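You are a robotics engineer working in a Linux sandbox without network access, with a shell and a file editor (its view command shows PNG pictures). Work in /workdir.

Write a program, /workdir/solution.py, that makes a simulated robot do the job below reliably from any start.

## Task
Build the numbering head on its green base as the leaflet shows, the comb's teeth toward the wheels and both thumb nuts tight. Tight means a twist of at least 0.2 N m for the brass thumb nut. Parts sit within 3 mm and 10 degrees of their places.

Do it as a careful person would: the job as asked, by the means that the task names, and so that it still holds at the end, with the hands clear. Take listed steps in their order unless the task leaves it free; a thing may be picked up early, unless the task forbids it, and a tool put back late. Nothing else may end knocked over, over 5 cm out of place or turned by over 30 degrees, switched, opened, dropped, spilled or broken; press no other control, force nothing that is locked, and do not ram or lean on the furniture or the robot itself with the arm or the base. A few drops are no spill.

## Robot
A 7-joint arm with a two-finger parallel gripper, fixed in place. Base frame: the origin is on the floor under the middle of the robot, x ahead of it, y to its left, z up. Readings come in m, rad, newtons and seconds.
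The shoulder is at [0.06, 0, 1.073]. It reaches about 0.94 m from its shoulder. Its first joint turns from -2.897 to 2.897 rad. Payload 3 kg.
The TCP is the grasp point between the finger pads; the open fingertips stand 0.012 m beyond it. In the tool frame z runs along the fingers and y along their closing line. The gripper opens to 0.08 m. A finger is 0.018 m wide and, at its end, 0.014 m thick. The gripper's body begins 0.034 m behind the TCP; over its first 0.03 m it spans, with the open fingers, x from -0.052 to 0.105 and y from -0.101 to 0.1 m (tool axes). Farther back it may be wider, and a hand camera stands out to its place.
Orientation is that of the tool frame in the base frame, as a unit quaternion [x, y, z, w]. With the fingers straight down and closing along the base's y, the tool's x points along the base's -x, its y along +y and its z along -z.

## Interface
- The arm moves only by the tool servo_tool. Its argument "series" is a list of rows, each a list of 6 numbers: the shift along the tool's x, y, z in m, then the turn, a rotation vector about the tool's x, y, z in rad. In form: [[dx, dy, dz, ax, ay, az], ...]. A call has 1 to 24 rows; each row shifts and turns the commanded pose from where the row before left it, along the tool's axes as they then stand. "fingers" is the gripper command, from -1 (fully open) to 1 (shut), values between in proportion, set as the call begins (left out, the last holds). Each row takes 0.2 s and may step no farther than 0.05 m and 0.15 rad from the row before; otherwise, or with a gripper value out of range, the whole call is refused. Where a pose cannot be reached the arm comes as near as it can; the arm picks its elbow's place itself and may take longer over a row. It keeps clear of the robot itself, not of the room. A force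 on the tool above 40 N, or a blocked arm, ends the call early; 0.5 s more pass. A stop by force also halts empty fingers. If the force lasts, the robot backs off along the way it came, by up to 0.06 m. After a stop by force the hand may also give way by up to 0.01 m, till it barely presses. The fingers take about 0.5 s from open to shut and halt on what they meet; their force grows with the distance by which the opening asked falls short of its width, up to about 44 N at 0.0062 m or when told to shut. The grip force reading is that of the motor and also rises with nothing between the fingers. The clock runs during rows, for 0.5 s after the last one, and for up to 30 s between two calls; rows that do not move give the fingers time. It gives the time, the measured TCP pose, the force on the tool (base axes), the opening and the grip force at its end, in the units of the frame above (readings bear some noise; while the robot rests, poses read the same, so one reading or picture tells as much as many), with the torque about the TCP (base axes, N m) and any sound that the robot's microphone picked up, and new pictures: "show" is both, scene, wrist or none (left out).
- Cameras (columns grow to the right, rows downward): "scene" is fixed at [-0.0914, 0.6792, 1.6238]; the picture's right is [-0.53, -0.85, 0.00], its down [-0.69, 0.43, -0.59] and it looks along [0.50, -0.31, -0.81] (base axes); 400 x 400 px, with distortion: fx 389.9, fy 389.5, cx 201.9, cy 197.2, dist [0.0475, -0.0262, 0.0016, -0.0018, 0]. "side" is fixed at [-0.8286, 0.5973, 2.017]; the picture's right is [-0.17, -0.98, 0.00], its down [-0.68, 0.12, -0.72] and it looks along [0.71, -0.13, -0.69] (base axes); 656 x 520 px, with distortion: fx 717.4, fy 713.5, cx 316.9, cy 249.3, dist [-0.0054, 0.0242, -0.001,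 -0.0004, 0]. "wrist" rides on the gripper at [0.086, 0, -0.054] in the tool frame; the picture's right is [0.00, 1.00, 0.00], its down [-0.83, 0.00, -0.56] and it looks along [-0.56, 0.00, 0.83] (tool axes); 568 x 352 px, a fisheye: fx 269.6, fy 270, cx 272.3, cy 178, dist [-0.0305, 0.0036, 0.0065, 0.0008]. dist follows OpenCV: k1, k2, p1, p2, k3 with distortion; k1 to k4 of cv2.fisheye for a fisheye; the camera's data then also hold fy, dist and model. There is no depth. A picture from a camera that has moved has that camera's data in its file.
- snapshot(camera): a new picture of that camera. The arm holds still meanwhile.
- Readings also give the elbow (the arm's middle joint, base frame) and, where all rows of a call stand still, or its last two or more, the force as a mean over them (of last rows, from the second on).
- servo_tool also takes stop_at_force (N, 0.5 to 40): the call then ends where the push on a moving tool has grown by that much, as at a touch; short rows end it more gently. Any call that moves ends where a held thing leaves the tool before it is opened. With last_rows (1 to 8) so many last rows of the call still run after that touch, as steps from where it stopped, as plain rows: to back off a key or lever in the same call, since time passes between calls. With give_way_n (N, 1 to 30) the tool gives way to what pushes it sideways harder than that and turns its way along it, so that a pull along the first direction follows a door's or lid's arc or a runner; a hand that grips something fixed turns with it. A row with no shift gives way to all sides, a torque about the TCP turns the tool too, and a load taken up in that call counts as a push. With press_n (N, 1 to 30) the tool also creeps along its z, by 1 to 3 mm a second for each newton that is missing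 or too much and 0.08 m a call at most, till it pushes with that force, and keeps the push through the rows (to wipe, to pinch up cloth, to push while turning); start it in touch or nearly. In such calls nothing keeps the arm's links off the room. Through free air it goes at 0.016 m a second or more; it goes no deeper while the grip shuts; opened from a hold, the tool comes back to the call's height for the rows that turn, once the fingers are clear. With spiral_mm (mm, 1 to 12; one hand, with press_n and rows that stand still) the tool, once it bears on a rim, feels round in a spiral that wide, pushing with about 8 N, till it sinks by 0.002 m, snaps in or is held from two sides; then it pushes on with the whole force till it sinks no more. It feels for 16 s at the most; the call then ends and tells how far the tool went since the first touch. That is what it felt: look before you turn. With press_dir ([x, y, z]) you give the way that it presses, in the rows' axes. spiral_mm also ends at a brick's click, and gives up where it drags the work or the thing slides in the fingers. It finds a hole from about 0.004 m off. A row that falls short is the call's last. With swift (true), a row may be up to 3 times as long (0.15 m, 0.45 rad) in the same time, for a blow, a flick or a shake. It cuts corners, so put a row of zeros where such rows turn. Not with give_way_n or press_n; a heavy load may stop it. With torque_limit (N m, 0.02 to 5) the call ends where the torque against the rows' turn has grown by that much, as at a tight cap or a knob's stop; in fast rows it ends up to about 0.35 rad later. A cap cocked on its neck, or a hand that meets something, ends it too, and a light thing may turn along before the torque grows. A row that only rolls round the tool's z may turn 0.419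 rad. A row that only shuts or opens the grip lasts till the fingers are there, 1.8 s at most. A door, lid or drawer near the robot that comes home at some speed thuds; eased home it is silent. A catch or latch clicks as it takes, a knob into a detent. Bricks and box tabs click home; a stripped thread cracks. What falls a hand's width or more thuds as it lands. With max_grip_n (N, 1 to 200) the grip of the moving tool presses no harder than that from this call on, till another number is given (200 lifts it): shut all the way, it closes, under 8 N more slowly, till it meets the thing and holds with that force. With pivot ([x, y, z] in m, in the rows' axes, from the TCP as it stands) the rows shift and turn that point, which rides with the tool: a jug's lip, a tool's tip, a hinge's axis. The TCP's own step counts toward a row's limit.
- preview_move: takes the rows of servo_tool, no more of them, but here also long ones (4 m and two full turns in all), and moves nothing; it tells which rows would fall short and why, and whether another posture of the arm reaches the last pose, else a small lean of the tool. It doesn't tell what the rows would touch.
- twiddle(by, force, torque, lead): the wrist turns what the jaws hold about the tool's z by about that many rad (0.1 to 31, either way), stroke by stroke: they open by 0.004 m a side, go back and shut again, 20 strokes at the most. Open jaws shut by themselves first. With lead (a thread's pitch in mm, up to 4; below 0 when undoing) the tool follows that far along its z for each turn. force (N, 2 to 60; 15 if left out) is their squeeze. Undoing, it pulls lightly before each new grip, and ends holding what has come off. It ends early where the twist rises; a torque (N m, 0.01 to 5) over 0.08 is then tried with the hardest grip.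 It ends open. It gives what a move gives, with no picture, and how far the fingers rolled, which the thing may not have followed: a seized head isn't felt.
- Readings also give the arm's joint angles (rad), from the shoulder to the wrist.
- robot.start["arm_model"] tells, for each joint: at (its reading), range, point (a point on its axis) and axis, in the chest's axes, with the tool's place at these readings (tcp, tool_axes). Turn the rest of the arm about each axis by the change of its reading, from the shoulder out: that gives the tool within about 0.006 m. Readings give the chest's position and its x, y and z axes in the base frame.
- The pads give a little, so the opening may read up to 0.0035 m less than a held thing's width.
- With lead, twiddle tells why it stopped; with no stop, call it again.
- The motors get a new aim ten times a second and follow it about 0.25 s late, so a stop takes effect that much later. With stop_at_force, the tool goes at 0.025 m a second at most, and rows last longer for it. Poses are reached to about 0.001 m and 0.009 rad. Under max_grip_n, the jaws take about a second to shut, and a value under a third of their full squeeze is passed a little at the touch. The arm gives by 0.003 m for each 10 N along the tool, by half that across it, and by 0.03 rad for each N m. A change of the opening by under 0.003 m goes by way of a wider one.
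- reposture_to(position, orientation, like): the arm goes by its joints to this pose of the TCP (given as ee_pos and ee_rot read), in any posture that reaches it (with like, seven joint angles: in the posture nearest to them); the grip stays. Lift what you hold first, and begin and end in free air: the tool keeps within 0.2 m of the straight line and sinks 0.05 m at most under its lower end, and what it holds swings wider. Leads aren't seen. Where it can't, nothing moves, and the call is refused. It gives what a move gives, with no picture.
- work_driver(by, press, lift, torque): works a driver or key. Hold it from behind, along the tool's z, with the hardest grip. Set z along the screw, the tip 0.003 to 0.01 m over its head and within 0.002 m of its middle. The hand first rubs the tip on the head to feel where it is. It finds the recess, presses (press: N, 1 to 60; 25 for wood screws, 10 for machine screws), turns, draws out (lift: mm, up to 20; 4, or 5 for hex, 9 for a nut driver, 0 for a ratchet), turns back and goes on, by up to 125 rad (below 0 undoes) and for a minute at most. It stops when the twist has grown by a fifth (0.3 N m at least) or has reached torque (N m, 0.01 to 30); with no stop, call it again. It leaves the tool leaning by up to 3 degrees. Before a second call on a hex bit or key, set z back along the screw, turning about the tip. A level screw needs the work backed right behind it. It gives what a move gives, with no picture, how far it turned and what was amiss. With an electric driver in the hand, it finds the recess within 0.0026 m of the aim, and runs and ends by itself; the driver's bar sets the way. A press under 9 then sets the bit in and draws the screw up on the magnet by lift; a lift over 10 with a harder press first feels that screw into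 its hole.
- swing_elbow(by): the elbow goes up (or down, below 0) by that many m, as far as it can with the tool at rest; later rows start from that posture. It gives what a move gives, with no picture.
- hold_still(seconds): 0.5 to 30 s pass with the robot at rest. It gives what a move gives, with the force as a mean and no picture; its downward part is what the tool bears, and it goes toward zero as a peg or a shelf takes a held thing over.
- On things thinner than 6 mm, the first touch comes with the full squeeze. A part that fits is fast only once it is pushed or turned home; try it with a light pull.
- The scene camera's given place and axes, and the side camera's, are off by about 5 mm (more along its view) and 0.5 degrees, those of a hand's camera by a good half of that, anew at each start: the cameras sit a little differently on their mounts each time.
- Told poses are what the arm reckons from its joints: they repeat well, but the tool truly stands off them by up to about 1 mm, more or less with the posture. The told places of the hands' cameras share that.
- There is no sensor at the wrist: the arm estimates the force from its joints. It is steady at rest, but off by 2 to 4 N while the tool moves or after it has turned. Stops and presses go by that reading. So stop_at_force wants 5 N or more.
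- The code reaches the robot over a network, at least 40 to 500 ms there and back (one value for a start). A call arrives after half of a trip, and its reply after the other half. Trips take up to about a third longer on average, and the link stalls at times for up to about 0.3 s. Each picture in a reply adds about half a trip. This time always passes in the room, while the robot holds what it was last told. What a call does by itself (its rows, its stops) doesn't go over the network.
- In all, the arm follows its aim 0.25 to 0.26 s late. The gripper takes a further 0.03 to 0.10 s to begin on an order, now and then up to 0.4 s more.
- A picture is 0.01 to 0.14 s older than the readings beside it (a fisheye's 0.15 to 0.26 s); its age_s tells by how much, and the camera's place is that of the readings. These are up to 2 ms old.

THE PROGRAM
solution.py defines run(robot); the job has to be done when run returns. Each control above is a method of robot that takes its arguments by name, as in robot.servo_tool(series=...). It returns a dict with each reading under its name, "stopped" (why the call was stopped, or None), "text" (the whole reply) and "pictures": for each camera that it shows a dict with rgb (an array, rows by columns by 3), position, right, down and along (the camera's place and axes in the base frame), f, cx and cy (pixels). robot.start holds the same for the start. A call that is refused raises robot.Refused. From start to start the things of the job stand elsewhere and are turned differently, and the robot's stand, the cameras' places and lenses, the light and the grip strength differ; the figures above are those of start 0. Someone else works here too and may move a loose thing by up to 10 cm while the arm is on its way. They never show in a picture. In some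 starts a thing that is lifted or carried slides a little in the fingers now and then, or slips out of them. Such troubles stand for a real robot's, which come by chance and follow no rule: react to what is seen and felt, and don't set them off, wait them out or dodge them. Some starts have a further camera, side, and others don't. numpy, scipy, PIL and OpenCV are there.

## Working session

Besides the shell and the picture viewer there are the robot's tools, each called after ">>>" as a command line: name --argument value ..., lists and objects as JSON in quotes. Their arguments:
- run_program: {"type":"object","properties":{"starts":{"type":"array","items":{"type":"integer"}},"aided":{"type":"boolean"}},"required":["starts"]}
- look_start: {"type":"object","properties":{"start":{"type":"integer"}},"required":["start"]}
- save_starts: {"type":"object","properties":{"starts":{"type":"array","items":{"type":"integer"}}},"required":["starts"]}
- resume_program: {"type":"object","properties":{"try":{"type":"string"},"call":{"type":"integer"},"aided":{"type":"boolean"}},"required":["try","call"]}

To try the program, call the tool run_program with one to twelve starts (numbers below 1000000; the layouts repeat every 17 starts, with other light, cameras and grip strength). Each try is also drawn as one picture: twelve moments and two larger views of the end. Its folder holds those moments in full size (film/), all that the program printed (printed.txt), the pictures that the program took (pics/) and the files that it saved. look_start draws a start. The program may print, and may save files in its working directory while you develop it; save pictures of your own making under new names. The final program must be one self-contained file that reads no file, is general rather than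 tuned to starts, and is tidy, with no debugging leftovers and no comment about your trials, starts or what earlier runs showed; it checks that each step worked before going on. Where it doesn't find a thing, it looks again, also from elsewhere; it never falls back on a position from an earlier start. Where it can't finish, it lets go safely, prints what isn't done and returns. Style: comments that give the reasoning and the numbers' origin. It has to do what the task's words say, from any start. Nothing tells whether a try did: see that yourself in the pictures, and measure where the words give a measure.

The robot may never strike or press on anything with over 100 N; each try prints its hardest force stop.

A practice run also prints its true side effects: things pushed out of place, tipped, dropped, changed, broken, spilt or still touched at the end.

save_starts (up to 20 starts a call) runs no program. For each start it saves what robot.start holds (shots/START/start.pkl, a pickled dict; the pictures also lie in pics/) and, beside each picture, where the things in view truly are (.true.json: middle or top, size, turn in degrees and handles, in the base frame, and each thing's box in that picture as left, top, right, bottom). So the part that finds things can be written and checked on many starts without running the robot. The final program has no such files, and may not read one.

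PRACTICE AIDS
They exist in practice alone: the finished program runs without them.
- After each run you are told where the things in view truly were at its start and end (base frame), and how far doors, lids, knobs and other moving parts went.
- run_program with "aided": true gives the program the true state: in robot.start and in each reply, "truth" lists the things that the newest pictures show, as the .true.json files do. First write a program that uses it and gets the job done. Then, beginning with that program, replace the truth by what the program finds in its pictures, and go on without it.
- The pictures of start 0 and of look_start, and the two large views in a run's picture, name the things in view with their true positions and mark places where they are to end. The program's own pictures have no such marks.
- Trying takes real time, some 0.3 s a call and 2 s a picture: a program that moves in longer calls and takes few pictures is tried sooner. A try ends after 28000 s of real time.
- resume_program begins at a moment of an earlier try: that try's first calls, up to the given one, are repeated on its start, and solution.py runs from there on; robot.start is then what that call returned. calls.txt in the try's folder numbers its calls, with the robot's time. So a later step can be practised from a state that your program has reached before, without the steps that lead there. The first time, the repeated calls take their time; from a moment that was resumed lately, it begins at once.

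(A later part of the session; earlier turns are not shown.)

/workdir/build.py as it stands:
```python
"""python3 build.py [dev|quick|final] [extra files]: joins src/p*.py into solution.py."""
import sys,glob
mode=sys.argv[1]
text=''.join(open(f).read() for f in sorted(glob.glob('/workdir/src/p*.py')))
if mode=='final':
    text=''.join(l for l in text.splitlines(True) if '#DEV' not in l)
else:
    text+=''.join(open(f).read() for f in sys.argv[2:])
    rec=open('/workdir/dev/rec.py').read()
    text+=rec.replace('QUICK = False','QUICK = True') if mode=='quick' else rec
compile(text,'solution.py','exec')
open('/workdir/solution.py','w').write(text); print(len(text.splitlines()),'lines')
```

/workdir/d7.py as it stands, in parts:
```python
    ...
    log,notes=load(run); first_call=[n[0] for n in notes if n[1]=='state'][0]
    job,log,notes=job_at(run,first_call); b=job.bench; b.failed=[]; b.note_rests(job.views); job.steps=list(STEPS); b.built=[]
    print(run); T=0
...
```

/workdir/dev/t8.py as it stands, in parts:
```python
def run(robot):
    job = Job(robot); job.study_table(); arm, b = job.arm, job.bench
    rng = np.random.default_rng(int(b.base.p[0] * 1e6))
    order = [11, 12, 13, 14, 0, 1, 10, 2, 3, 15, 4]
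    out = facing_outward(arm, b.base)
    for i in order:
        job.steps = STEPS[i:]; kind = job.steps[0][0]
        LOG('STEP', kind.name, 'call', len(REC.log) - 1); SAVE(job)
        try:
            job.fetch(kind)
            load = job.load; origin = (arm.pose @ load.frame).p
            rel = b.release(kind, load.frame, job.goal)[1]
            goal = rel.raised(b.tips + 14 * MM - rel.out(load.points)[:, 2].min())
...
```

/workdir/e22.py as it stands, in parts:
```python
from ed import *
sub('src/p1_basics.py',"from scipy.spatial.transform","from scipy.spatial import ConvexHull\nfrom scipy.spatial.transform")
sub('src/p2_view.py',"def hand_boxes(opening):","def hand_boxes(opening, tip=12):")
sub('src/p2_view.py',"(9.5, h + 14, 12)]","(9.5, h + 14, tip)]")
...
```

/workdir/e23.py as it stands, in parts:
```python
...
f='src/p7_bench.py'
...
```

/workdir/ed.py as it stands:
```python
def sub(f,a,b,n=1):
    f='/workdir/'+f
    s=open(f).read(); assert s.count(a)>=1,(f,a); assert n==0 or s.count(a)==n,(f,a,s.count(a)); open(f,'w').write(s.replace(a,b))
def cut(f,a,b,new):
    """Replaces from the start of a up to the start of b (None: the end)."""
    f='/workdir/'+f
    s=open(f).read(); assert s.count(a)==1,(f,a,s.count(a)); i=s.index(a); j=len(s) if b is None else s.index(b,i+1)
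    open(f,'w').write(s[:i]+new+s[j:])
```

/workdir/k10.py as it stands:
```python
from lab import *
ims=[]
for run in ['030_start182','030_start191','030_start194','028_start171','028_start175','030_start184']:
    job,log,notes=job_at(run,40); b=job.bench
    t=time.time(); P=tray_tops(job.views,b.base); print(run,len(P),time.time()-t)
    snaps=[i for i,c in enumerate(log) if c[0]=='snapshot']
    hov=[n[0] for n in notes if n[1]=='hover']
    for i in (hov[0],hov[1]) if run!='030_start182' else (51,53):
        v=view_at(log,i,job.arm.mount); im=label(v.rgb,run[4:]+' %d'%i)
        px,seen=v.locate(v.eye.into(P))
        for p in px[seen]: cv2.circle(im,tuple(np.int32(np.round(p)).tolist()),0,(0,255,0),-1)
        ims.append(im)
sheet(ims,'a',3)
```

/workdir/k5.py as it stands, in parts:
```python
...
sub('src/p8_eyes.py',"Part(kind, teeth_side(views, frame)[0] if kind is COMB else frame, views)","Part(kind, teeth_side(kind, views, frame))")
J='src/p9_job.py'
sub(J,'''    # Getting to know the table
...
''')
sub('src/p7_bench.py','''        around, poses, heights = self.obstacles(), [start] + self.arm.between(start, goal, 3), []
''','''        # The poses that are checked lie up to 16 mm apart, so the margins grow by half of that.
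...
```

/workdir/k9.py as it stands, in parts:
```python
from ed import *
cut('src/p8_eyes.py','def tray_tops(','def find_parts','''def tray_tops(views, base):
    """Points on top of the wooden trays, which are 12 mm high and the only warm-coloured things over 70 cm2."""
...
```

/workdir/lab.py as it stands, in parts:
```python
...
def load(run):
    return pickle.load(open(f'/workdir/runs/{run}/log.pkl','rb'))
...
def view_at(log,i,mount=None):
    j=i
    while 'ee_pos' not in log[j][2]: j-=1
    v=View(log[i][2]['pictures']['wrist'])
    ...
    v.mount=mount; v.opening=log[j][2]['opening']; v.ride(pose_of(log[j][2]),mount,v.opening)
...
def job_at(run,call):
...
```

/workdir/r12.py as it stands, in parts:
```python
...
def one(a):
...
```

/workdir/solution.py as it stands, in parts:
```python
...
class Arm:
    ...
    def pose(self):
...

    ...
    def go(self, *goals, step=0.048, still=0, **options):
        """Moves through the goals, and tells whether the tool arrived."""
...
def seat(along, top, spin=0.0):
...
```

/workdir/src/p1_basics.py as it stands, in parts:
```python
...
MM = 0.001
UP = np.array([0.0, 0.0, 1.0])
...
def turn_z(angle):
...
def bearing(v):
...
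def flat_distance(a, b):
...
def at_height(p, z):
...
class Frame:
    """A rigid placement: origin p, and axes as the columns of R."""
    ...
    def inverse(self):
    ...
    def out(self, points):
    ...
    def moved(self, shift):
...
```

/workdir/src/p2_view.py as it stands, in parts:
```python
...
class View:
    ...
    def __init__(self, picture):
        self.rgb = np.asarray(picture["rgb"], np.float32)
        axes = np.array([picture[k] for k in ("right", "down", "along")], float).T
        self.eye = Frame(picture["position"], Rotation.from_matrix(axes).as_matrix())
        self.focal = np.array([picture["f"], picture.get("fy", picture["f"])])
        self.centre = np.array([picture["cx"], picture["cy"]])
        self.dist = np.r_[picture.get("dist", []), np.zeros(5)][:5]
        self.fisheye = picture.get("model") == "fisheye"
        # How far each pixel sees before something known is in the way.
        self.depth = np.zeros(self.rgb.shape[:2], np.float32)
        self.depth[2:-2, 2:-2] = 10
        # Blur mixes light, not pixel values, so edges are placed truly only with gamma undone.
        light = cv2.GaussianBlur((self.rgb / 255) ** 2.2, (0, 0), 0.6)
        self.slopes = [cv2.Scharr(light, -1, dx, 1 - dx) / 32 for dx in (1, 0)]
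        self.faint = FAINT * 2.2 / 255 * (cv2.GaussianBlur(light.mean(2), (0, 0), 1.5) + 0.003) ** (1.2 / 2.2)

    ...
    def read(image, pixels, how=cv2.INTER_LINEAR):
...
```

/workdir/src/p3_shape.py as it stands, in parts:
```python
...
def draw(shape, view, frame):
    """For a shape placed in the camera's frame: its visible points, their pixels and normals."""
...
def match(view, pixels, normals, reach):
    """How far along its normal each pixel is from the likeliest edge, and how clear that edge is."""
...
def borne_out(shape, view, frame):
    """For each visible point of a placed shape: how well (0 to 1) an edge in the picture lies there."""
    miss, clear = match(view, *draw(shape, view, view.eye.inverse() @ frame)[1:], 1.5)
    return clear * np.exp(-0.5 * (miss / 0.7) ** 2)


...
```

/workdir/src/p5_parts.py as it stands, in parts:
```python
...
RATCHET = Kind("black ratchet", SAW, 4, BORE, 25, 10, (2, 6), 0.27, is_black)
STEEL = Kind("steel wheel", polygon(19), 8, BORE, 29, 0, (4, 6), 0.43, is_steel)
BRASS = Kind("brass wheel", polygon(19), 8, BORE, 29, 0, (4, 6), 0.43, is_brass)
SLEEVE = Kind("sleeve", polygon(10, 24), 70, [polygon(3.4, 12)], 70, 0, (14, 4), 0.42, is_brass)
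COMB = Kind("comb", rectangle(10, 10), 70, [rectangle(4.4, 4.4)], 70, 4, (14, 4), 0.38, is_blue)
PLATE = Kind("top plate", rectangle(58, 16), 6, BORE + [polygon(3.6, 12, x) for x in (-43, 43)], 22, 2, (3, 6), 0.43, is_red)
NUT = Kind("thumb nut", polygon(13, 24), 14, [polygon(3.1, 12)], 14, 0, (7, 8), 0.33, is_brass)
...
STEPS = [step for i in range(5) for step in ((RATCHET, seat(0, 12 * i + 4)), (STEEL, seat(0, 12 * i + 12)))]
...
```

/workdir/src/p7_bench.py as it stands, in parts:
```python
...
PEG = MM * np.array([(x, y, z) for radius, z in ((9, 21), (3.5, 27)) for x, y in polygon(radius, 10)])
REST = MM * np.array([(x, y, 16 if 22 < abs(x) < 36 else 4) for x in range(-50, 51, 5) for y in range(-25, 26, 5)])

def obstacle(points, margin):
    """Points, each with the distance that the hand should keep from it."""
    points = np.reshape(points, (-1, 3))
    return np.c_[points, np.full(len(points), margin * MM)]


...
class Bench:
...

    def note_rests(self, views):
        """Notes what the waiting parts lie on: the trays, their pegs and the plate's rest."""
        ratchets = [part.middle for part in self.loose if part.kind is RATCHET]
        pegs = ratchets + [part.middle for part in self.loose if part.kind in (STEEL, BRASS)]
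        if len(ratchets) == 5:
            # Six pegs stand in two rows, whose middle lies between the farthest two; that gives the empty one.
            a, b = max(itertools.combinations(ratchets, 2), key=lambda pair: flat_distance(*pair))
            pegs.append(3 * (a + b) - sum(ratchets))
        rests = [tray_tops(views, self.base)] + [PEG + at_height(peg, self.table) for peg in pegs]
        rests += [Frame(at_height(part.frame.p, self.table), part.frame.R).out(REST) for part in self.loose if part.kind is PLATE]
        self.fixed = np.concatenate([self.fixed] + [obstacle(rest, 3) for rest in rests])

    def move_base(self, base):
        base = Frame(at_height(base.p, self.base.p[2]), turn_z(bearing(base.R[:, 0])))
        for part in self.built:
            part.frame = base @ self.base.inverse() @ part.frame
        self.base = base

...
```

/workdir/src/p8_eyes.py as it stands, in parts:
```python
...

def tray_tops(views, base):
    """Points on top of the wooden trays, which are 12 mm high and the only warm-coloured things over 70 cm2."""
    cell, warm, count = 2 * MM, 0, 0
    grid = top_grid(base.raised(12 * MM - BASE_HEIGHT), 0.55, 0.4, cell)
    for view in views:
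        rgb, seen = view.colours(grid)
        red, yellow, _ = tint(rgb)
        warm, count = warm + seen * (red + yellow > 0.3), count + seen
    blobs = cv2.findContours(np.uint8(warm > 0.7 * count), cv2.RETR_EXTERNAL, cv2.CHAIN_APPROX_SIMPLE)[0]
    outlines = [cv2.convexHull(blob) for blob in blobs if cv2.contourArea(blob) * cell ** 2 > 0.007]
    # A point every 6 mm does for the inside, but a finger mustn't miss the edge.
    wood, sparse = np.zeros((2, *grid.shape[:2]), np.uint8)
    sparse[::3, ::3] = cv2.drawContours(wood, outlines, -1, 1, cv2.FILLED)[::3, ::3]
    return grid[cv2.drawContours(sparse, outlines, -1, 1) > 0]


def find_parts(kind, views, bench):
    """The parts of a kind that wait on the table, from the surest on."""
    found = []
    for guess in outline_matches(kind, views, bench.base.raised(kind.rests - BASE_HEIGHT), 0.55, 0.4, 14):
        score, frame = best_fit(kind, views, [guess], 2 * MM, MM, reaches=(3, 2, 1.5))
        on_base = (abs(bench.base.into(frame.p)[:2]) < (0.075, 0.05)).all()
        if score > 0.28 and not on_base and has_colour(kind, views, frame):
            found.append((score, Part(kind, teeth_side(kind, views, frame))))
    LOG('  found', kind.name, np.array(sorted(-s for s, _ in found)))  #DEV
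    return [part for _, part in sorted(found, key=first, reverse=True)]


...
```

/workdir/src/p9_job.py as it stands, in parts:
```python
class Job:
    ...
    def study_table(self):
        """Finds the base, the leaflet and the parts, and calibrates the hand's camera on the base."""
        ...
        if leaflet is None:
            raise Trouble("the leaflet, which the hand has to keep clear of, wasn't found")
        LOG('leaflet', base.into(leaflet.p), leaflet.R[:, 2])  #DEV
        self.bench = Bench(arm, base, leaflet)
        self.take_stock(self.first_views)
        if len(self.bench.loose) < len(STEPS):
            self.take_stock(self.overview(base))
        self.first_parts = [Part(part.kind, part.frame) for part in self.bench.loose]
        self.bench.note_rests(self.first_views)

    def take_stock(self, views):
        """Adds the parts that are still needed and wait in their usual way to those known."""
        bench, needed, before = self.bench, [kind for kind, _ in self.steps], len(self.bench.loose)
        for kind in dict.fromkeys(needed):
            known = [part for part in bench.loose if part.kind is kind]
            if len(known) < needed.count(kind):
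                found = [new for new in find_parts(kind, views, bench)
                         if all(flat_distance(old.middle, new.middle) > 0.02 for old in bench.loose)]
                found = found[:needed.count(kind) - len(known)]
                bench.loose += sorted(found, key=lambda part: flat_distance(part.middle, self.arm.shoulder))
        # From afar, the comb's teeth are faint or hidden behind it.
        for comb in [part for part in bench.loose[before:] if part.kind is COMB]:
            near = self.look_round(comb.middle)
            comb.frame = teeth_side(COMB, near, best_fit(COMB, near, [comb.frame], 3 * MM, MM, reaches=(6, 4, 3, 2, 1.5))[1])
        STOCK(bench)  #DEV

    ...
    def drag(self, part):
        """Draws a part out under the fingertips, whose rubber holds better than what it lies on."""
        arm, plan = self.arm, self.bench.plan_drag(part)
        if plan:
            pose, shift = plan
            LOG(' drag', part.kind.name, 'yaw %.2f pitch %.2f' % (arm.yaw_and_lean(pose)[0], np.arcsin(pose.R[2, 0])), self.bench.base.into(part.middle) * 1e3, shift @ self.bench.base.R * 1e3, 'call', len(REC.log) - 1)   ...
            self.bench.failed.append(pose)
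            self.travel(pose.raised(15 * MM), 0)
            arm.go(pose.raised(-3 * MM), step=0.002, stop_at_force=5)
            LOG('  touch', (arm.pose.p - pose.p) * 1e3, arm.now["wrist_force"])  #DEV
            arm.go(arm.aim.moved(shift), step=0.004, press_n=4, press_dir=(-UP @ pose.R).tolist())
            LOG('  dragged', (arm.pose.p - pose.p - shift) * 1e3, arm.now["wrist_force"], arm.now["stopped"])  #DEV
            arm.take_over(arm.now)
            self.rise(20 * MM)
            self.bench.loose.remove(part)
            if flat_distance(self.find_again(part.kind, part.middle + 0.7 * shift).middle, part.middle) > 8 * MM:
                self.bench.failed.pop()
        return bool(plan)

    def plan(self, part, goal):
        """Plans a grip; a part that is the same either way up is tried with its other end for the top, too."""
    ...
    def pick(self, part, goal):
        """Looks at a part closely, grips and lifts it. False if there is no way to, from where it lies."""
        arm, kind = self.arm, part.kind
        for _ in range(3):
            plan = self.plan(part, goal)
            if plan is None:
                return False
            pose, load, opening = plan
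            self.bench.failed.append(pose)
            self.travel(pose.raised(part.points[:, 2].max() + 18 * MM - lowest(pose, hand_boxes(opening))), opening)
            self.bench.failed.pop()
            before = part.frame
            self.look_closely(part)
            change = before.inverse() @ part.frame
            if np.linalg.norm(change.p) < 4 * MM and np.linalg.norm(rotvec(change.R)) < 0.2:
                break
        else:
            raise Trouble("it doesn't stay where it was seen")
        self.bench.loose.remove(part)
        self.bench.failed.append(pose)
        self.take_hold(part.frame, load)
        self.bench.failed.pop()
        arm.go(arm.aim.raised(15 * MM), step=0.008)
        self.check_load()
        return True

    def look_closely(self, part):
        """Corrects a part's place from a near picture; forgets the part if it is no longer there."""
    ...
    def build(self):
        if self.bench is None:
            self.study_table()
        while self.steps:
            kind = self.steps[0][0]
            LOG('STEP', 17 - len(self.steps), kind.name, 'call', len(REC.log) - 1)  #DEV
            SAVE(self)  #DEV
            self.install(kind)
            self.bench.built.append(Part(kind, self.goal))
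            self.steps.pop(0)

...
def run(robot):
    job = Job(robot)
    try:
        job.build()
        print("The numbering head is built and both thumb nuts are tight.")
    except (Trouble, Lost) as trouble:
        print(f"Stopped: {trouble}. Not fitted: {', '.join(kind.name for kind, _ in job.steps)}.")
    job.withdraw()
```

View /workdir/view/a.png

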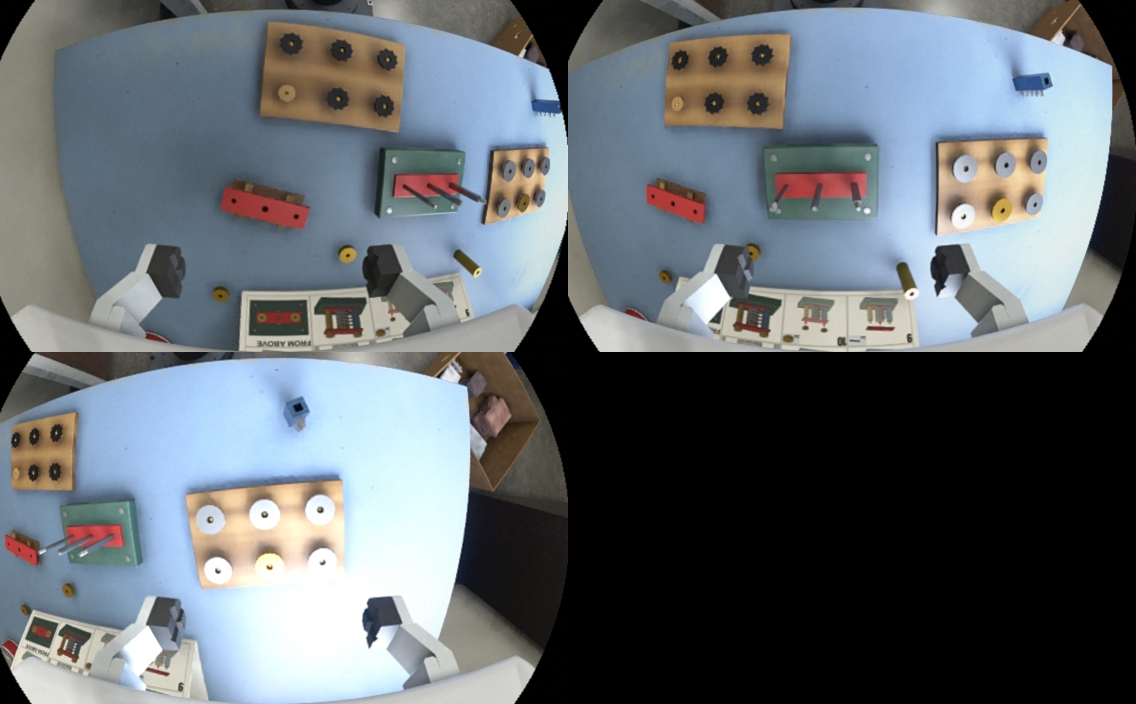

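```bash
cd /workdir; cat > k12.py <<'E'
from ed import *
cut('src/p8_eyes.py','def tray_tops(','def find_parts','')
cut('src/p7_bench.py','    def note_rests(','    def move_base','''    def note_rests(self):
        """Notes what the waiting parts lie on: the plate's rest, and the trays with their pegs 64 and 70 mm apart."""
        rests = [Frame(at_height(part.frame.p, self.table), part.frame.R).out(REST) for part in self.loose if part.kind is PLATE]
        for kinds, pitch in (((RATCHET,), 64 * MM), ((STEEL, BRASS), 70 * MM)):
            pegs = [at_height(part.middle, self.table) for part in self.loose if part.kind in kinds]
            pairs = sorted(itertools.combinations(pegs, 2), key=lambda pair: flat_distance(*pair))
            if RATCHET in kinds and len(pegs) == 5:
                # Six pegs stand in two rows, whose middle lies between the farthest two; that gives the empty one.
                pegs.append(3 * sum(pairs[-1]) - sum(pegs))
            yaw = np.angle(sum(np.exp(4j * bearing(b - a)) for a, b in pairs if flat_distance(a, b) < 1.1 * pitch)) / 4
            rests += [Frame(peg, turn_z(yaw)).out(np.r_[PEG, TRAY * (pitch, pitch, 1)]) for peg in pegs]
        self.fixed = np.concatenate([self.fixed] + [obstacle(rest, 3) for rest in rests])

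''')
sub('src/p7_bench.py','''

def obstacle(points''','''# A tray is 12 mm high and reaches half way to where the next peg would be; its edge has the points closest.
TRAY = np.array([(x / 24, y / 24, 12 * MM) for x, y in itertools.product(range(-12, 13), repeat=2)
                 if 12 in (abs(x), abs(y)) or x % 3 == y % 3 == 0])


def obstacle(points''')
sub('src/p9_job.py','note_rests(self.first_views)','note_rests()')
E
python3 k12.py; sed -i 's/note_rests(job.views)/note_rests()/' d7.py r12.py; sed -i 's/t=time.time(); P=tray_tops(job.views,b.base); print(run,len(P),time.time()-t)/st=[n for n in notes if n[1]=="state"][0][2]; K={k.name:k for k,_ in STEPS}; b.loose=[Part(K[n],Frame(*f)) for n,f in st["first"]]; b.fixed=b.fixed[:0]; b.note_rests(); P=b.fixed[:,:3]; print(len(P))/; s/\[.030_start182.*\]:/["030_start182","030_start191","028_start172"]:/' k10.py; sed -i "s/else (51,53)/else (53,113)/; s/sheet(ims,'a',3)/v=view_at(log,63,job.arm.mount); ims[-1]=v.rgb; sheet(ims,'a',2)/" k10.py; python3 k10.py; sed -n 42,52p runs/028_start172/dev.txt | cut -c1-150
```

```text
2211
2211
2211
  base sup 0.66 [-0.13  0.15 -0.05] -0.0
 seat sup 0.50 [ 0.15 -0.24  0.16] True err [0.1 0.2 0. ] tilt 0 t 104.7
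STEP 4 steel wheel call 61
 hover steel wheel sup 0.43 [0.22 0.69 0.26] err [-0.1  0.1  0.3] tilt 0
TROUBLE steel wheel it is no longer where it was call 63 None
  base sup 0.62 [0.47 0.11 0.09] -0.0
  spots [0.58]
  inspect steel wheel [200.  88.  -3.] sup 0.73 True tilt 0 err [-0.1 -0.5  0.9] tilt 0 call 77
 hover steel wheel sup 0.46 [-0.2  -0.17  0.07] err [-0.3 -0.6  1. ] tilt 0
 pick steel wheel yaw -0.63 pitch 0.00 roll 0.00 spare 188 open 0.0578 pinch [-0. -0.  6.] call 79
 hand sup 0.77 [-0.33  0.46  0.42] [-0.04 -0.88  0.  ] err [ 0.3 -0.   0.4] tilt 1 op 0.0373
```

View /workdir/view/a.png

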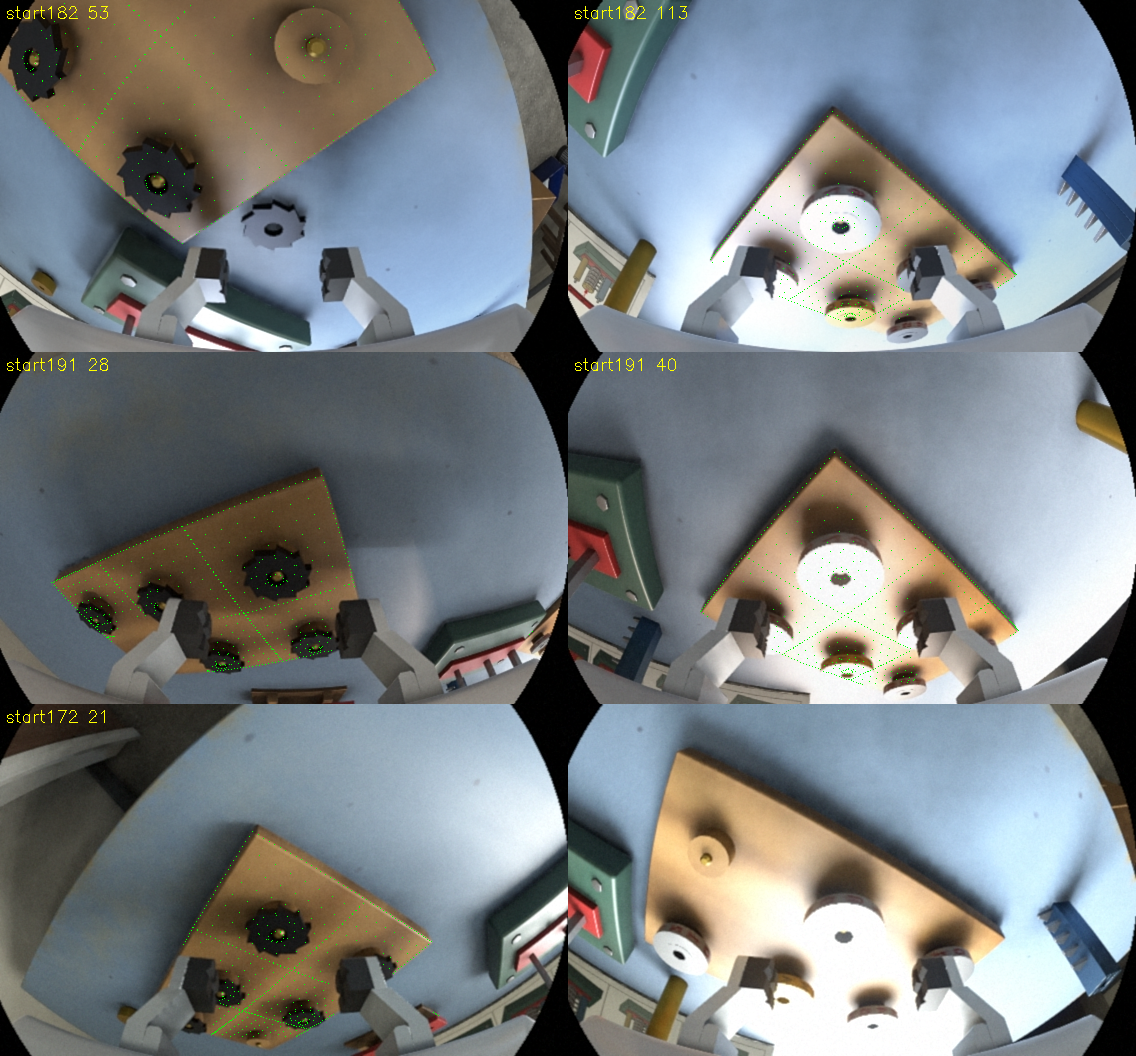

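```bash
cd /workdir; cat > k13.py <<'E'
from lab import *
import collections
K={k.name:k for k,_ in STEPS}
D=collections.defaultdict(list)
for d in sorted(glob.glob('runs/0[123][05680]*/log.pkl')):
    run=d.split('/')[1]
    if run[:3] not in('015','018','026','028','030'): continue
    log,notes=load(run)
    for n in notes:
        if n[1] in('seat','hover','hand'):
            k=K[n[2]]; F=Frame(*n[3])
            try: v=view_at(log,n[0],Frame(*n[4]))
            except Exception: continue
            _,px,nm=draw(k.shape,v,v.eye.inverse()@F)
            if not len(px): continue
            e=borne_out(k.shape,v,F)
            g=v.read(cv2.erode(np.uint8(v.rgb.min(2)>240),np.ones((5,5))),px,cv2.INTER_NEAREST)>0
            D[n[1],n[2]].append((e.sum()/max(len(e),30),e[~g].sum()/max((~g).sum(),30),g.mean(),int(run[9:]),n[0]))
for key,v in sorted(D.items()):
    v=np.array(v); i=np.argsort(v[:,0]); g=v[v[:,2]>0.1]
    print(key,len(v),'low',v[i[:4],0],'glare',len(g),[tuple(x.round(2).tolist()) for x in g[np.argsort(g[:,0])][:4]])
E
python3 k13.py | cut -c1-260
```

```text
('hand', 'black ratchet') 146 low [0.32 0.34 0.36 0.37] glare 5 [(0.44, 0.54, 0.19, 194.0, 33.0), (0.51, 0.63, 0.19, 194.0, 129.0), (0.51, 0.64, 0.2, 194.0, 105.0), (0.52, 0.62, 0.16, 194.0, 81.0)]
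('hand', 'brass wheel') 23 low [0.69 0.72 0.73 0.73] glare 0 []
('hand', 'comb') 29 low [0.49 0.57 0.66 0.68] glare 0 []
('hand', 'sleeve') 27 low [0.41 0.45 0.69 0.71] glare 1 [(0.73, 0.83, 0.12, 177.0, 231.0)]
('hand', 'steel wheel') 125 low [0.48 0.61 0.61 0.63] glare 5 [(0.63, 0.7, 0.1, 194.0, 143.0), (0.63, 0.7, 0.1, 194.0, 69.0), (0.65, 0.73, 0.1, 194.0, 93.0), (0.66, 0.74, 0.1, 194.0, 117.0)]
('hand', 'thumb nut') 67 low [0.45 0.6  0.63 0.64] glare 4 [(0.64, 0.76, 0.22, 191.0, 208.0), (0.65, 0.78, 0.22, 182.0, 413.0), (0.66, 0.77, 0.16, 174.0, 197.0), (0.69, 0.77, 0.11, 185.0, 256.0)]
('hand', 'top plate') 25 low [0.7  0.71 0.72 0.73] glare 0 []
('hover', 'black ratchet') 143 low [0.4  0.42 0.42 0.43] glare 0 []
('hover', 'brass wheel') 24 low [0.47 0.49 0.49 0.5 ] glare 6 [(0.47, 0.65, 0.3, 182.0, 229.0), (0.49, 0.67, 0.27, 194.0, 150.0), (0.49, 0.59, 0.17, 183.0, 189.0), (0.5, 0.61, 0.2, 172.0, 165.0)]
('hover', 'comb') 32 low [0.46 0.48 0.53 0.54] glare 0 []
('hover', 'sleeve') 31 low [0.63 0.65 0.71 0.73] glare 0 []
('hover', 'steel wheel') 133 low [0.43 0.45 0.45 0.45] glare 29 [(0.43, 0.62, 0.31, 172.0, 63.0), (0.45, 0.65, 0.31, 106.0, 105.0), (0.45, 0.64, 0.31, 183.0, 153.0), (0.45, 0.65, 0.31, 188.0, 165.0)]
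('hover', 'thumb nut') 57 low [0.04 0.07 0.43 0.43] glare 1 [(0.43, 0.55, 0.22, 191.0, 221.0)]
('hover', 'top plate') 26 low [0.73 0.76 0.77 0.77] glare 0 []
('seat', 'black ratchet') 222 low [0.06 0.06 0.07 0.07] glare 5 [(0.06, 0.06, 0.13, 151.0, 114.0), (0.06, 0.08, 0.26, 151.0, 110.0), (0.07, 0.1, 0.35, 177.0, 162.0), (0.07, 0.15, 0.58, 177.0, 158.0)]
('seat', 'brass wheel') 37 low [0.37 0.37 0.37 0.37] glare 0 []
('seat', 'comb') 37 low [0.06 0.08 0.09 0.12] glare 0 []
('seat', 'sleeve') 57 low [0.04 0.06 0.07 0.07] glare 0 []
('seat', 'steel wheel') 154 low [0.11 0.13 0.13 0.14] glare 1 [(0.55, 0.61, 0.11, 177.0, 149.0)]
('seat', 'thumb nut') 194 low [0.05 0.05 0.06 0.06] glare 0 []
('seat', 'top plate') 35 low [0.12 0.12 0.12 0.13] glare 0 []
```

```bash
cd /workdir; cat > k14.py <<'E'
from ed import *
sub('src/p2_view.py','''        # Blur mixes light''','''        # Where glare has burnt the picture out, the lack of an edge tells nothing.
        self.burnt = cv2.erode(np.uint8(self.rgb.min(2) > 240), np.ones((5, 5)))
        # Blur mixes light''')
sub('src/p3_shape.py','''    miss, clear = match(view, *draw(shape, view, view.eye.inverse() @ frame)[1:], 1.5)
    return clear * np.exp(-0.5 * (miss / 0.7) ** 2)
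''','''    _, pixels, normals = draw(shape, view, view.eye.inverse() @ frame)
    miss, clear = match(view, pixels, normals, 1.5)
    return (clear * np.exp(-0.5 * (miss / 0.7) ** 2))[view.read(view.burnt, pixels, cv2.INTER_NEAREST) == 0]
''')
sub('src/p9_job.py','''            self.bench.failed.pop()
            before = part.frame
            self.look_closely(part)
''','''            before = part.frame
            self.look_closely(part)
            self.bench.failed.pop()
''')
E
python3 k14.py; cat > k15.py <<'E'
from lab import *
# overview finds: supports of true and false candidates
for d in sorted(glob.glob('runs/0[123][05680]*/log.pkl')):
    run=d.split('/')[1]
    if run[:3] not in('026','028','030'): continue
    job,log,notes=job_at(run,30); b=job.bench
    st=[n for n in notes if n[1]=='state'][0][2]
    out=[]
    for kind in (RATCHET,STEEL,BRASS,SLEEVE,COMB,PLATE,NUT):
        true=[f[0] for n,f in st['first'] if n==kind.name]
        sc=[]
        LOG=lambda *a:sc.append(-a[2]) if a[0]=='  found' else None
        import lab; lab.LOG=LOG
        F=find_parts(kind,job.views,b)
        ok=[min(np.linalg.norm(p.frame.p-t) for t in true)<0.005 for p in F]
        out.append('%s %d/%d %.2f'%(kind.name[:5],sum(ok),len(true),min([s for s,o in zip(sc[0],ok) if o],default=0))+''.join(' !%.2f'%s for s,o in zip(sc[0],ok) if not o))
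    print(run[9:],' | '.join(out))
E
python3 k15.py
```

```text
170 black 5/5 0.32 | steel 5/5 0.63 | brass 1/1 0.63 !0.32 !0.30 | sleev 1/1 0.91 | comb 0/1 0.00 | top p 1/1 0.64 !0.35 !0.32 | thumb 2/2 0.67 !0.29
180 black 5/5 0.35 | steel 5/5 0.63 | brass 1/1 0.63 | sleev 1/1 0.90 !0.30 | comb 0/1 0.00 | top p 1/1 0.65 !0.34 !0.34 | thumb 2/2 0.69
185 black 5/5 0.40 | steel 5/5 0.64 | brass 1/1 0.69 !0.32 !0.28 | sleev 1/1 0.78 | comb 1/1 0.76 | top p 1/1 0.66 !0.35 !0.35 | thumb 2/2 0.71 !0.30 !0.30 !0.29 !0.29
186 black 5/5 0.43 | steel 5/5 0.70 | brass 1/1 0.73 !0.34 !0.28 !0.28 | sleev 1/1 0.90 | comb 1/1 0.71 !0.34 !0.30 | top p 1/1 0.71 !0.39 !0.39 | thumb 2/2 0.77 !0.35
171 black 5/5 0.35 | steel 5/5 0.57 | brass 1/1 0.61 !0.28 !0.28 | sleev 1/1 0.87 | comb 1/1 0.72 | top p 1/1 0.65 !0.39 !0.36 | thumb 2/2 0.65 !0.33
172 black 5/5 0.42 | steel 5/5 0.66 | brass 1/1 0.64 | sleev 1/1 0.82 | comb 1/1 0.62 | top p 1/1 0.72 !0.43 !0.41 | thumb 2/2 0.67 !0.40 !0.29
173 black 5/5 0.38 | steel 5/5 0.64 | brass 1/1 0.61 !0.32 !0.30 | sleev 1/1 0.88 | comb 1/1 0.72 | top p 1/1 0.75 !0.42 !0.40 | thumb 2/2 0.63 !0.30
174 black 5/5 0.34 | steel 5/5 0.59 | brass 1/1 0.52 !0.31 !0.30 | sleev 1/1 0.86 | comb 1/1 0.63 | top p 1/1 0.64 !0.34 !0.33 | thumb 2/2 0.63 !0.31
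175 black 5/5 0.44 | steel 5/5 0.69 | brass 1/1 0.71 !0.28 | sleev 1/1 0.92 | comb 1/1 0.72 | top p 1/1 0.68 !0.40 !0.37 | thumb 2/2 0.72 !0.31 !0.29
176 black 5/5 0.37 | steel 5/5 0.64 | brass 1/1 0.63 !0.30 !0.30 !0.29 | sleev 1/1 0.84 | comb 1/1 0.60 | top p 1/1 0.66 !0.39 !0.36 | thumb 2/2 0.73 !0.51 !0.35 !0.34
177 black 5/5 0.38 | steel 5/5 0.58 | brass 1/1 0.53 !0.29 | sleev 1/1 0.82 | comb 1/1 0.46 | top p 1/1 0.64 !0.38 !0.36 | thumb 2/2 0.59 !0.39 !0.29 !0.28 !0.28
178 black 5/5 0.39 | steel 5/5 0.67 | brass 1/1 0.67 !0.28 | sleev 1/1 0.87 | comb 1/1 0.65 !0.40 | top p 1/1 0.67 !0.36 !0.36 | thumb 2/2 0.70 !0.33 !0.30 !0.29
179 black 5/5 0.41 | steel 5/5 0.70 | brass 1/1 0.71 !0.33 !0.30 | sleev 1/1 0.91 | comb 1/1 0.73 | top p 1/1 0.66 !0.32 | thumb 2/2 0.73 !0.35
181 black 5/5 0.38 | steel 5/5 0.56 | brass 1/1 0.57 | sleev 1/1 0.90 | comb 1/1 0.61 | top p 1/1 0.73 !0.44 !0.42 | thumb 2/2 0.72 !0.31
182 black 5/5 0.44 | steel 5/5 0.56 | brass 1/1 0.60 !0.29 | sleev 1/1 0.87 | comb 1/1 0.59 !0.32 | top p 1/1 0.67 !0.38 !0.36 | thumb 2/2 0.68
183 black 5/5 0.45 | steel 5/5 0.68 | brass 1/1 0.68 !0.29 !0.29 !0.29 | sleev 1/1 0.80 | comb 1/1 0.71 | top p 1/1 0.70 !0.39 !0.38 | thumb 2/2 0.75 !0.37
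184 black 5/5 0.36 | steel 5/5 0.62 | brass 1/1 0.64 | sleev 1/1 0.90 | comb 1/1 0.66 | top p 1/1 0.64 !0.37 !0.33 | thumb 2/2 0.69 !0.35 !0.31 !0.28
188 black 5/5 0.44 | steel 5/5 0.68 | brass 1/1 0.69 !0.32 !0.30 !0.28 | sleev 1/1 0.88 | comb 1/1 0.84 | top p 1/1 0.69 !0.39 !0.36 | thumb 2/2 0.74 !0.37 !0.31
191 black 5/5 0.37 | steel 5/5 0.59 | brass 1/1 0.64 !0.31 | sleev 1/1 0.76 | comb 1/1 0.67 | top p 1/1 0.66 !0.36 | thumb 2/2 0.68 !0.31 !0.29
194 black 5/5 0.44 !0.28 | steel 5/5 0.68 | brass 1/1 0.72 | sleev 1/1 0.75 | comb 1/1 0.65 | top p 1/1 0.67 !0.38 !0.37 | thumb 2/2 0.75 !0.42
```

```bash
cd /workdir; cat > dev/t13.py <<'E'


def run(robot):
    log, _ = _pickle.load(open('/workdir/runs/030_start182/log.pkl', 'rb'))
    rows = log[89][1]['series']
    def say(r): print(r['t'], r['ee_pos'], r['wrist_force'], r['torque'], r['opening'], (r['stopped'] or '')[:60])
    def where():
        r = robot.snapshot(camera='scene'); print([(t['centre'], t['yaw'], t['tilt']) for t in r['truth'] if 'ratchet' in t['name'] and t['centre'][2] < 0.755])
    say(robot.start)
    for row in rows[:7]:
        say(robot.servo_tool(series=[row], press_n=4, press_dir=[0, 0, 1]))
    say(robot.servo_tool(series=[[0, 0, -0.02, 0, 0, 0]] * 4)); where()
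E
python3 build.py dev dev/t13.py
```

```text
1875 lines
```

>>> resume_program --try "030_start182" --call 88 --aided true

```text
start 182: the program ran to its end; ended at 193 s after 9 calls; force stops 0; side effects: none; picture: runs/031_start182/film.png
truly, at the start (base frame, m): black ratchet middle [0.332, 0.259, 0.763], turned -51.0 degrees; steel number wheel middle [0.143, 0.645, 0.765], turned -41.0 degrees; black ratchet middle [0.373, 0.209, 0.763], turned -38.0 degrees; steel number wheel middle [0.196, 0.599, 0.765], turned 31.0 degrees; black ratchet middle [0.413, 0.16, 0.763], turned -25.0 degrees; steel number wheel middle [0.249, 0.554, 0.765], turned 103.0 degrees; black ratchet middle [0.381, 0.299, 0.763], turned -12.0 degrees; steel number wheel middle [0.188, 0.698, 0.765], turned 175.0 degrees; black ratchet middle [0.422, 0.25, 0.763], turned 1.0 degrees; steel number wheel middle [0.295, 0.607, 0.765], turned -113.0 degrees; brass letter wheel middle [0.241, 0.653, 0.765], turned -41.0 degrees; blue pawl comb middle [0.083, 0.544, 0.775], turned 69.0 degrees; brass sleeve middle [0.418, 0.619, 0.775], turned -16.0 degrees; red top plate middle [0.589, 0.285, 0.759], turned -61.0 degrees; brass thumb nut middle [0.56, 0.43, 0.747], turned 33.0 degrees; brass thumb nut middle [0.754, 0.341, 0.747], turned 45.0 degrees
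truly, at the end (base frame, m): black ratchet middle [0.321, 0.347, 0.742], turned -50.0 degrees; steel number wheel middle [0.143, 0.645, 0.765], turned -41.0 degrees; black ratchet middle [0.373, 0.21, 0.763], turned -38.0 degrees; steel number wheel middle [0.196, 0.599, 0.765], turned 31.0 degrees; black ratchet middle [0.414, 0.16, 0.763], turned -25.0 degrees; steel number wheel middle [0.249, 0.554, 0.765], turned 103.0 degrees; black ratchet middle [0.382, 0.3, 0.763], turned -12.0 degrees; steel number wheel middle [0.188, 0.698, 0.765], turned 175.0 degrees; black ratchet middle [0.423, 0.25, 0.763], turned 1.0 degrees; steel number wheel middle [0.295, 0.607, 0.765], turned -113.0 degrees; brass letter wheel middle [0.241, 0.653, 0.765], turned -41.0 degrees; blue pawl comb middle [0.083, 0.544, 0.775], turned 69.0 degrees; brass sleeve middle [0.418, 0.619, 0.775], turned -16.0 degrees; red top plate middle [0.589, 0.285, 0.759], turned -61.0 degrees; brass thumb nut middle [0.56, 0.43, 0.747], turned 33.0 degrees; brass thumb nut middle [0.754, 0.341, 0.747], turned 45.0 degrees
185.9 [0.3439, 0.3407, 0.7558] [-0.5, -1.9, 1.5] [0.05, -0.19, 0.14] 0.0 stopped in row 10: the force on the tool changed by as much 
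186.7 [0.3405, 0.3412, 0.7558] [1.2, -1.4, 2.8] [0.2, -0.11, 0.06] 0.0 
187.5 [0.338, 0.3427, 0.7556] [2.0, -2.9, 4.7] [0.26, -0.09, -0.04] 0.0 
188.3 [0.3338, 0.3443, 0.7555] [1.5, -0.3, 3.7] [0.28, -0.24, -0.03] 0.0 
189.1 [0.3304, 0.3453, 0.7556] [0.8, -2.5, 5.0] [0.28, -0.21, 0.02] 0.0 
189.9 [0.3272, 0.3462, 0.7557] [0.8, -1.2, 5.1] [0.29, -0.3, -0.03] 0.0 
190.7 [0.3237, 0.3464, 0.7554] [1.5, -1.3, 4.8] [0.23, -0.22, -0.1] 0.0 
191.5 [0.3194, 0.3475, 0.7557] [-0.2, -2.5, 6.2] [0.1, -0.19, -0.01] 0.0 
192.9 [0.3185, 0.3469, 0.8335] [1.6, -0.5, 1.4] [0.04, 0.05, -0.1] 0.0 
[([0.321, 0.347, 0.742], -50.0, 0)]
```

```bash
cd /workdir; cat > k16.py <<'E'
from ed import *
J='src/p9_job.py'
sub(J,'''            arm.go(arm.aim.moved(shift), step=0.004, press_n=4, press_dir=(-UP @ pose.R).tolist())
''','''            # It goes in short pulls, between which the push settles.
            for _ in range(8):
                if not arm.go(arm.aim.moved(shift / 8), press_n=4, press_dir=(-UP @ pose.R).tolist()):
                    break
''')
sub(J,'''        if self.bench is None:
            self.study_table()
        while''','''        while''')
sub(J,'''    try:
        job.build()
''','''    try:
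        job.study_table()
        job.build()
''')
s=open('src/p1_basics.py').read()
open('src/p1_basics.py','w').write('''"""Builds the numbering head on its green base, as the leaflet shows.

Five times a black ratchet and a steel wheel go on the middle post, and then the brass wheel. The sleeve
goes on the round side post and the comb on the square one, teeth toward the wheels. The red plate goes
over all three posts, and two thumb nuts hold it down.

The parts have about half a millimetre of play on their posts, less than the cameras' told places are good
for. So the hand's camera is first calibrated on the base. Everything is then measured with it, by laying a
model's edges on the picture: each part before the grip, the part in the fingers together with the base
before it is lowered, and the part on its seat. What has slipped, or has been moved, is looked for, gripped
as it lies, and set upright on the bare table if it can't go to its post that way.

Lengths are in m and angles in rad, unless marked with MM.
"""
'''+s)
E
python3 k16.py; python3 build.py final; grep -n "LOG\|NOTE\|REC\|QUICK\|truth" solution.py; awk 'length>130' solution.py | wc -l; awk 'length>120' solution.py | wc -l; sed -n 1,130p solution.py | tail -62
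```

```text
1789 lines
6
29

def bearing(v):
    return float(np.arctan2(v[1], v[0]))


def heading(angle):
    return np.array([np.cos(angle), np.sin(angle), 0.0])


def flat_distance(a, b):
    return float(np.hypot(a[0] - b[0], a[1] - b[1]))


def at_height(p, z):
    return np.array([p[0], p[1], z])


def swing(a, b):
    """The rotation vector of the shortest turn from direction a to direction b."""
    axis = np.cross(a, b)
    return unit(axis) * np.arctan2(np.linalg.norm(axis), np.dot(a, b))


def tool_axes(yaw, pitch=0.0):
    """Fingers down with the camera looking toward yaw; a positive pitch raises the camera."""
    return turn_z(yaw) @ np.diag([-1.0, 1.0, -1.0]) @ turn([0, pitch, 0])


class Frame:
    """A rigid placement: origin p, and axes as the columns of R."""

    def __init__(self, p=(0, 0, 0), R=np.eye(3)):
        self.p, self.R = np.array(p, float), np.array(R, float)

    def __matmul__(self, other):
        return Frame(self.p + self.R @ other.p, self.R @ other.R)

    def inverse(self):
        return Frame(-self.R.T @ self.p, self.R.T)

    def out(self, points):
        return np.asarray(points, float) @ self.R.T + self.p

    def into(self, points):
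        return (np.asarray(points, float) - self.p) @ self.R

    def moved(self, shift):
        return Frame(self.p + shift, self.R)

    def raised(self, height):
        return self.moved(height * UP)

    def spun(self, angle):
        return Frame(self.p, self.R @ turn_z(angle))

    def nudged(self, d):
        """Shifted by d[:3] and turned by d[3:], both in its own axes."""
        return self @ Frame(d[:3], turn(d[3:6]))


def hand_boxes(opening, tip=12):
    """The hand as boxes (low corner, high corner) in the tool frame: fingers, body, camera.
```

```bash
cd /workdir; cat > k17.py <<'E'
from ed import *
J='src/p9_job.py'
sub(J,'''    def take_stock(self, views):''','''    def prepare(self):
        """Studies the table, and starts over from other places if that fails: the base may have been moved meanwhile."""
        told = self.arm.mount
        for _ in range(2):
            try:
                return self.study_table()
            except Trouble as trouble:
                print(f"Looking again: {trouble}")
                self.arm.mount, self.bench = told, None
        return self.study_table()

    def take_stock(self, views):''')
sub(J,'''        job.study_table()
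        job.build()''','''        job.prepare()
        job.build()''')
sub(J,"    except (Trouble, Lost) as trouble:\n        print(f\"Stopped","    except (Trouble, Lost, robot.Refused) as trouble:\n        print(f\"Stopped")
E
python3 k17.py; grep -v "#DEV" src/*.py -n | awk '{l=$0; sub(/^[^:]*:[^:]*:/,"",l); if (length(l)>120) print length(l), $0}' | cut -c1-190
```

```text
135 src/p1_basics.py:33:NUDGES = 1.4 * MM * np.array([(0, 0, 0), (1, 0, 0), (-1, 0, 0), (0, 1, 0), (0, -1, 0), (1, 1, 0), (-1, -1, 0), (1, -1, 0), (-1, 1, 0)])
133 src/p4_arm.py:98:        self.now = self.robot.servo_tool(series=[STILL] * (2 if force == 200 else 6), fingers=fingers_for(opening), max_grip_n=force)
134 src/p4_arm.py:106:        like = [bearing(pose.p - self.shoulder), 0, 0, self.robot.start["joint angles"][3], 0, self.robot.start["joint angles"][5], 0]
125 src/p5_parts.py:69:PLATE = Kind("top plate", rectangle(58, 16), 6, BORE + [polygon(3.6, 12, x) for x in (-43, 43)], 22, 2, (3, 6), 0.43, is_red)
122 src/p6_finding.py:75:        outline = stencil(rows[:, :3] @ turn_z(spin).T / cell, rows[:, 3:6] @ turn_z(spin).T, int(kind.radius / cell) + 2)
123 src/p6b_strays.py:21:    grid = np.array([top_grid(bench.base.raised(height * MM - BASE_HEIGHT), 0.6, 0.4, cell) for height in range(3, 50, 6)])
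137 src/p6b_strays.py:49:    shifts = cell * np.array([shift for shift in itertools.product(range(-reach, reach + 1), repeat=3) if np.linalg.norm(shift) < reach])
128 src/p6b_strays.py:67:                scores = scores + cv2.matchTemplate(field, stencil(q / cell, tangents @ R.T @ screen.R, size), cv2.TM_CCORR)[at]
121 src/p7_bench.py:7:                       for x in np.linspace(-half_x, half_x, 27) for y in np.linspace(-half_y, half_y, half_y // 3 + 1)])
123 src/p7_bench.py:43:    for yaw, slant, spin in itertools.product(np.arange(24) * np.pi / 12, (0, -0.06, 0.06), (closing, closing + np.pi, 0)):
129 src/p7_bench.py:89:        rests = [Frame(at_height(part.frame.p, self.table), part.frame.R).out(REST) for part in self.loose if part.kind is PLATE]
130 src/p7_bench.py:160:            ways = [(side, 2 * abs(roll), lean_at_goal) for side in sides if lean_at_goal < 1.2] + [(end, 0.3, 0) for end in ends]
127 src/p7_bench.py:177:        for (cost, pinch, width), shallow, slack in itertools.product(holds(part, R, firm), (0, 0.25, 0.5, 0.75, 1), (20, 10)):
126 src/p7_bench.py:208:                best = min(best, (cost + crowding(self.room(pose.raised(drop), boxes, around)), pose.raised(drop)), key=first)
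124 src/p7_bench.py:222:                way = tuple(np.round(np.r_[load.frame.p, load.frame.R[:, 2], load.frame.R[:, 0] * part.kind.flat_sides], 4))
124 src/p7_bench.py:236:        """The shifts, of about half a part's size, that bump into nothing and leave it more in the open; the best first."""
125 src/p7_bench.py:245:        gains = [(self.openness(part.middle + shift, around) - self.openness(part.middle, around), shift) for shift in shifts
123 src/p9_job.py:80:        return [self.look_at(table.out([ahead, y, 0]), 0.36, out + twist * np.sign(y), pitch) for y in (-0.22, 0.03, 0.28)]
125 src/p9_job.py:92:        for turned, pitch, distance in ((-1.4, 0, 0.19), (0, 0.45, 0.24), (0, -0.25, 0.21), (1.4, 0, 0.19), (2.4, 0.1, 0.2)):
121 src/p9_job.py:114:        """Studies the table, and starts over from other places if that fails: the base may have been moved meanwhile."""
125 src/p9_job.py:137:            comb.frame = teeth_side(COMB, near, best_fit(COMB, near, [comb.frame], 3 * MM, MM, reaches=(6, 4, 3, 2, 1.5))[1])
126 src/p9_job.py:152:        """Looks at a point from three sides; gives the support of the likeliest new part of this kind there, and the part."""
126 src/p9_job.py:174:        gone = [old for old in self.first_parts if all(flat_distance(old.middle, part.middle) > 0.01 for part in bench.loose)]
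123 src/p9_job.py:176:        spots = new_spots(kind, views, [novelty(kind, old, new, gone) for old, new in zip(self.first_views, views)], bench)
122 src/p9_job.py:178:        for spot in [spot for spot in spots if all(flat_distance(spot, empty) > 0.015 for empty in self.empty_spots)][:3]:
136 src/p9_job.py:224:        ways_up = [turn([0, angle, 0]) for angle in (0, tipping, np.pi / 2) if angle < tilt + 0.7 * (angle != tipping)] + [part.frame.R]
138 src/p9_job.py:225:        neighbours = [other for other in self.bench.loose if other.kind.tall and 0 < flat_distance(other.middle, part.middle) < HAND_SPAN]
126 src/p9_job.py:366:                self.find_base_again([view.behind([Part(load.kind, view.tool @ held)]) for view in self.overview(bench.base)])
122 src/p9_job.py:525:        """The comb's frame on its post, as seen from that end of the base: teeth that miss the wheels show from there."""
124 src/p9_job.py:597:            self.arm.go(self.arm.aim.raised(self.bench.table - self.load_bottom(self.arm.aim)), step=0.003, stop_at_force=6)
```

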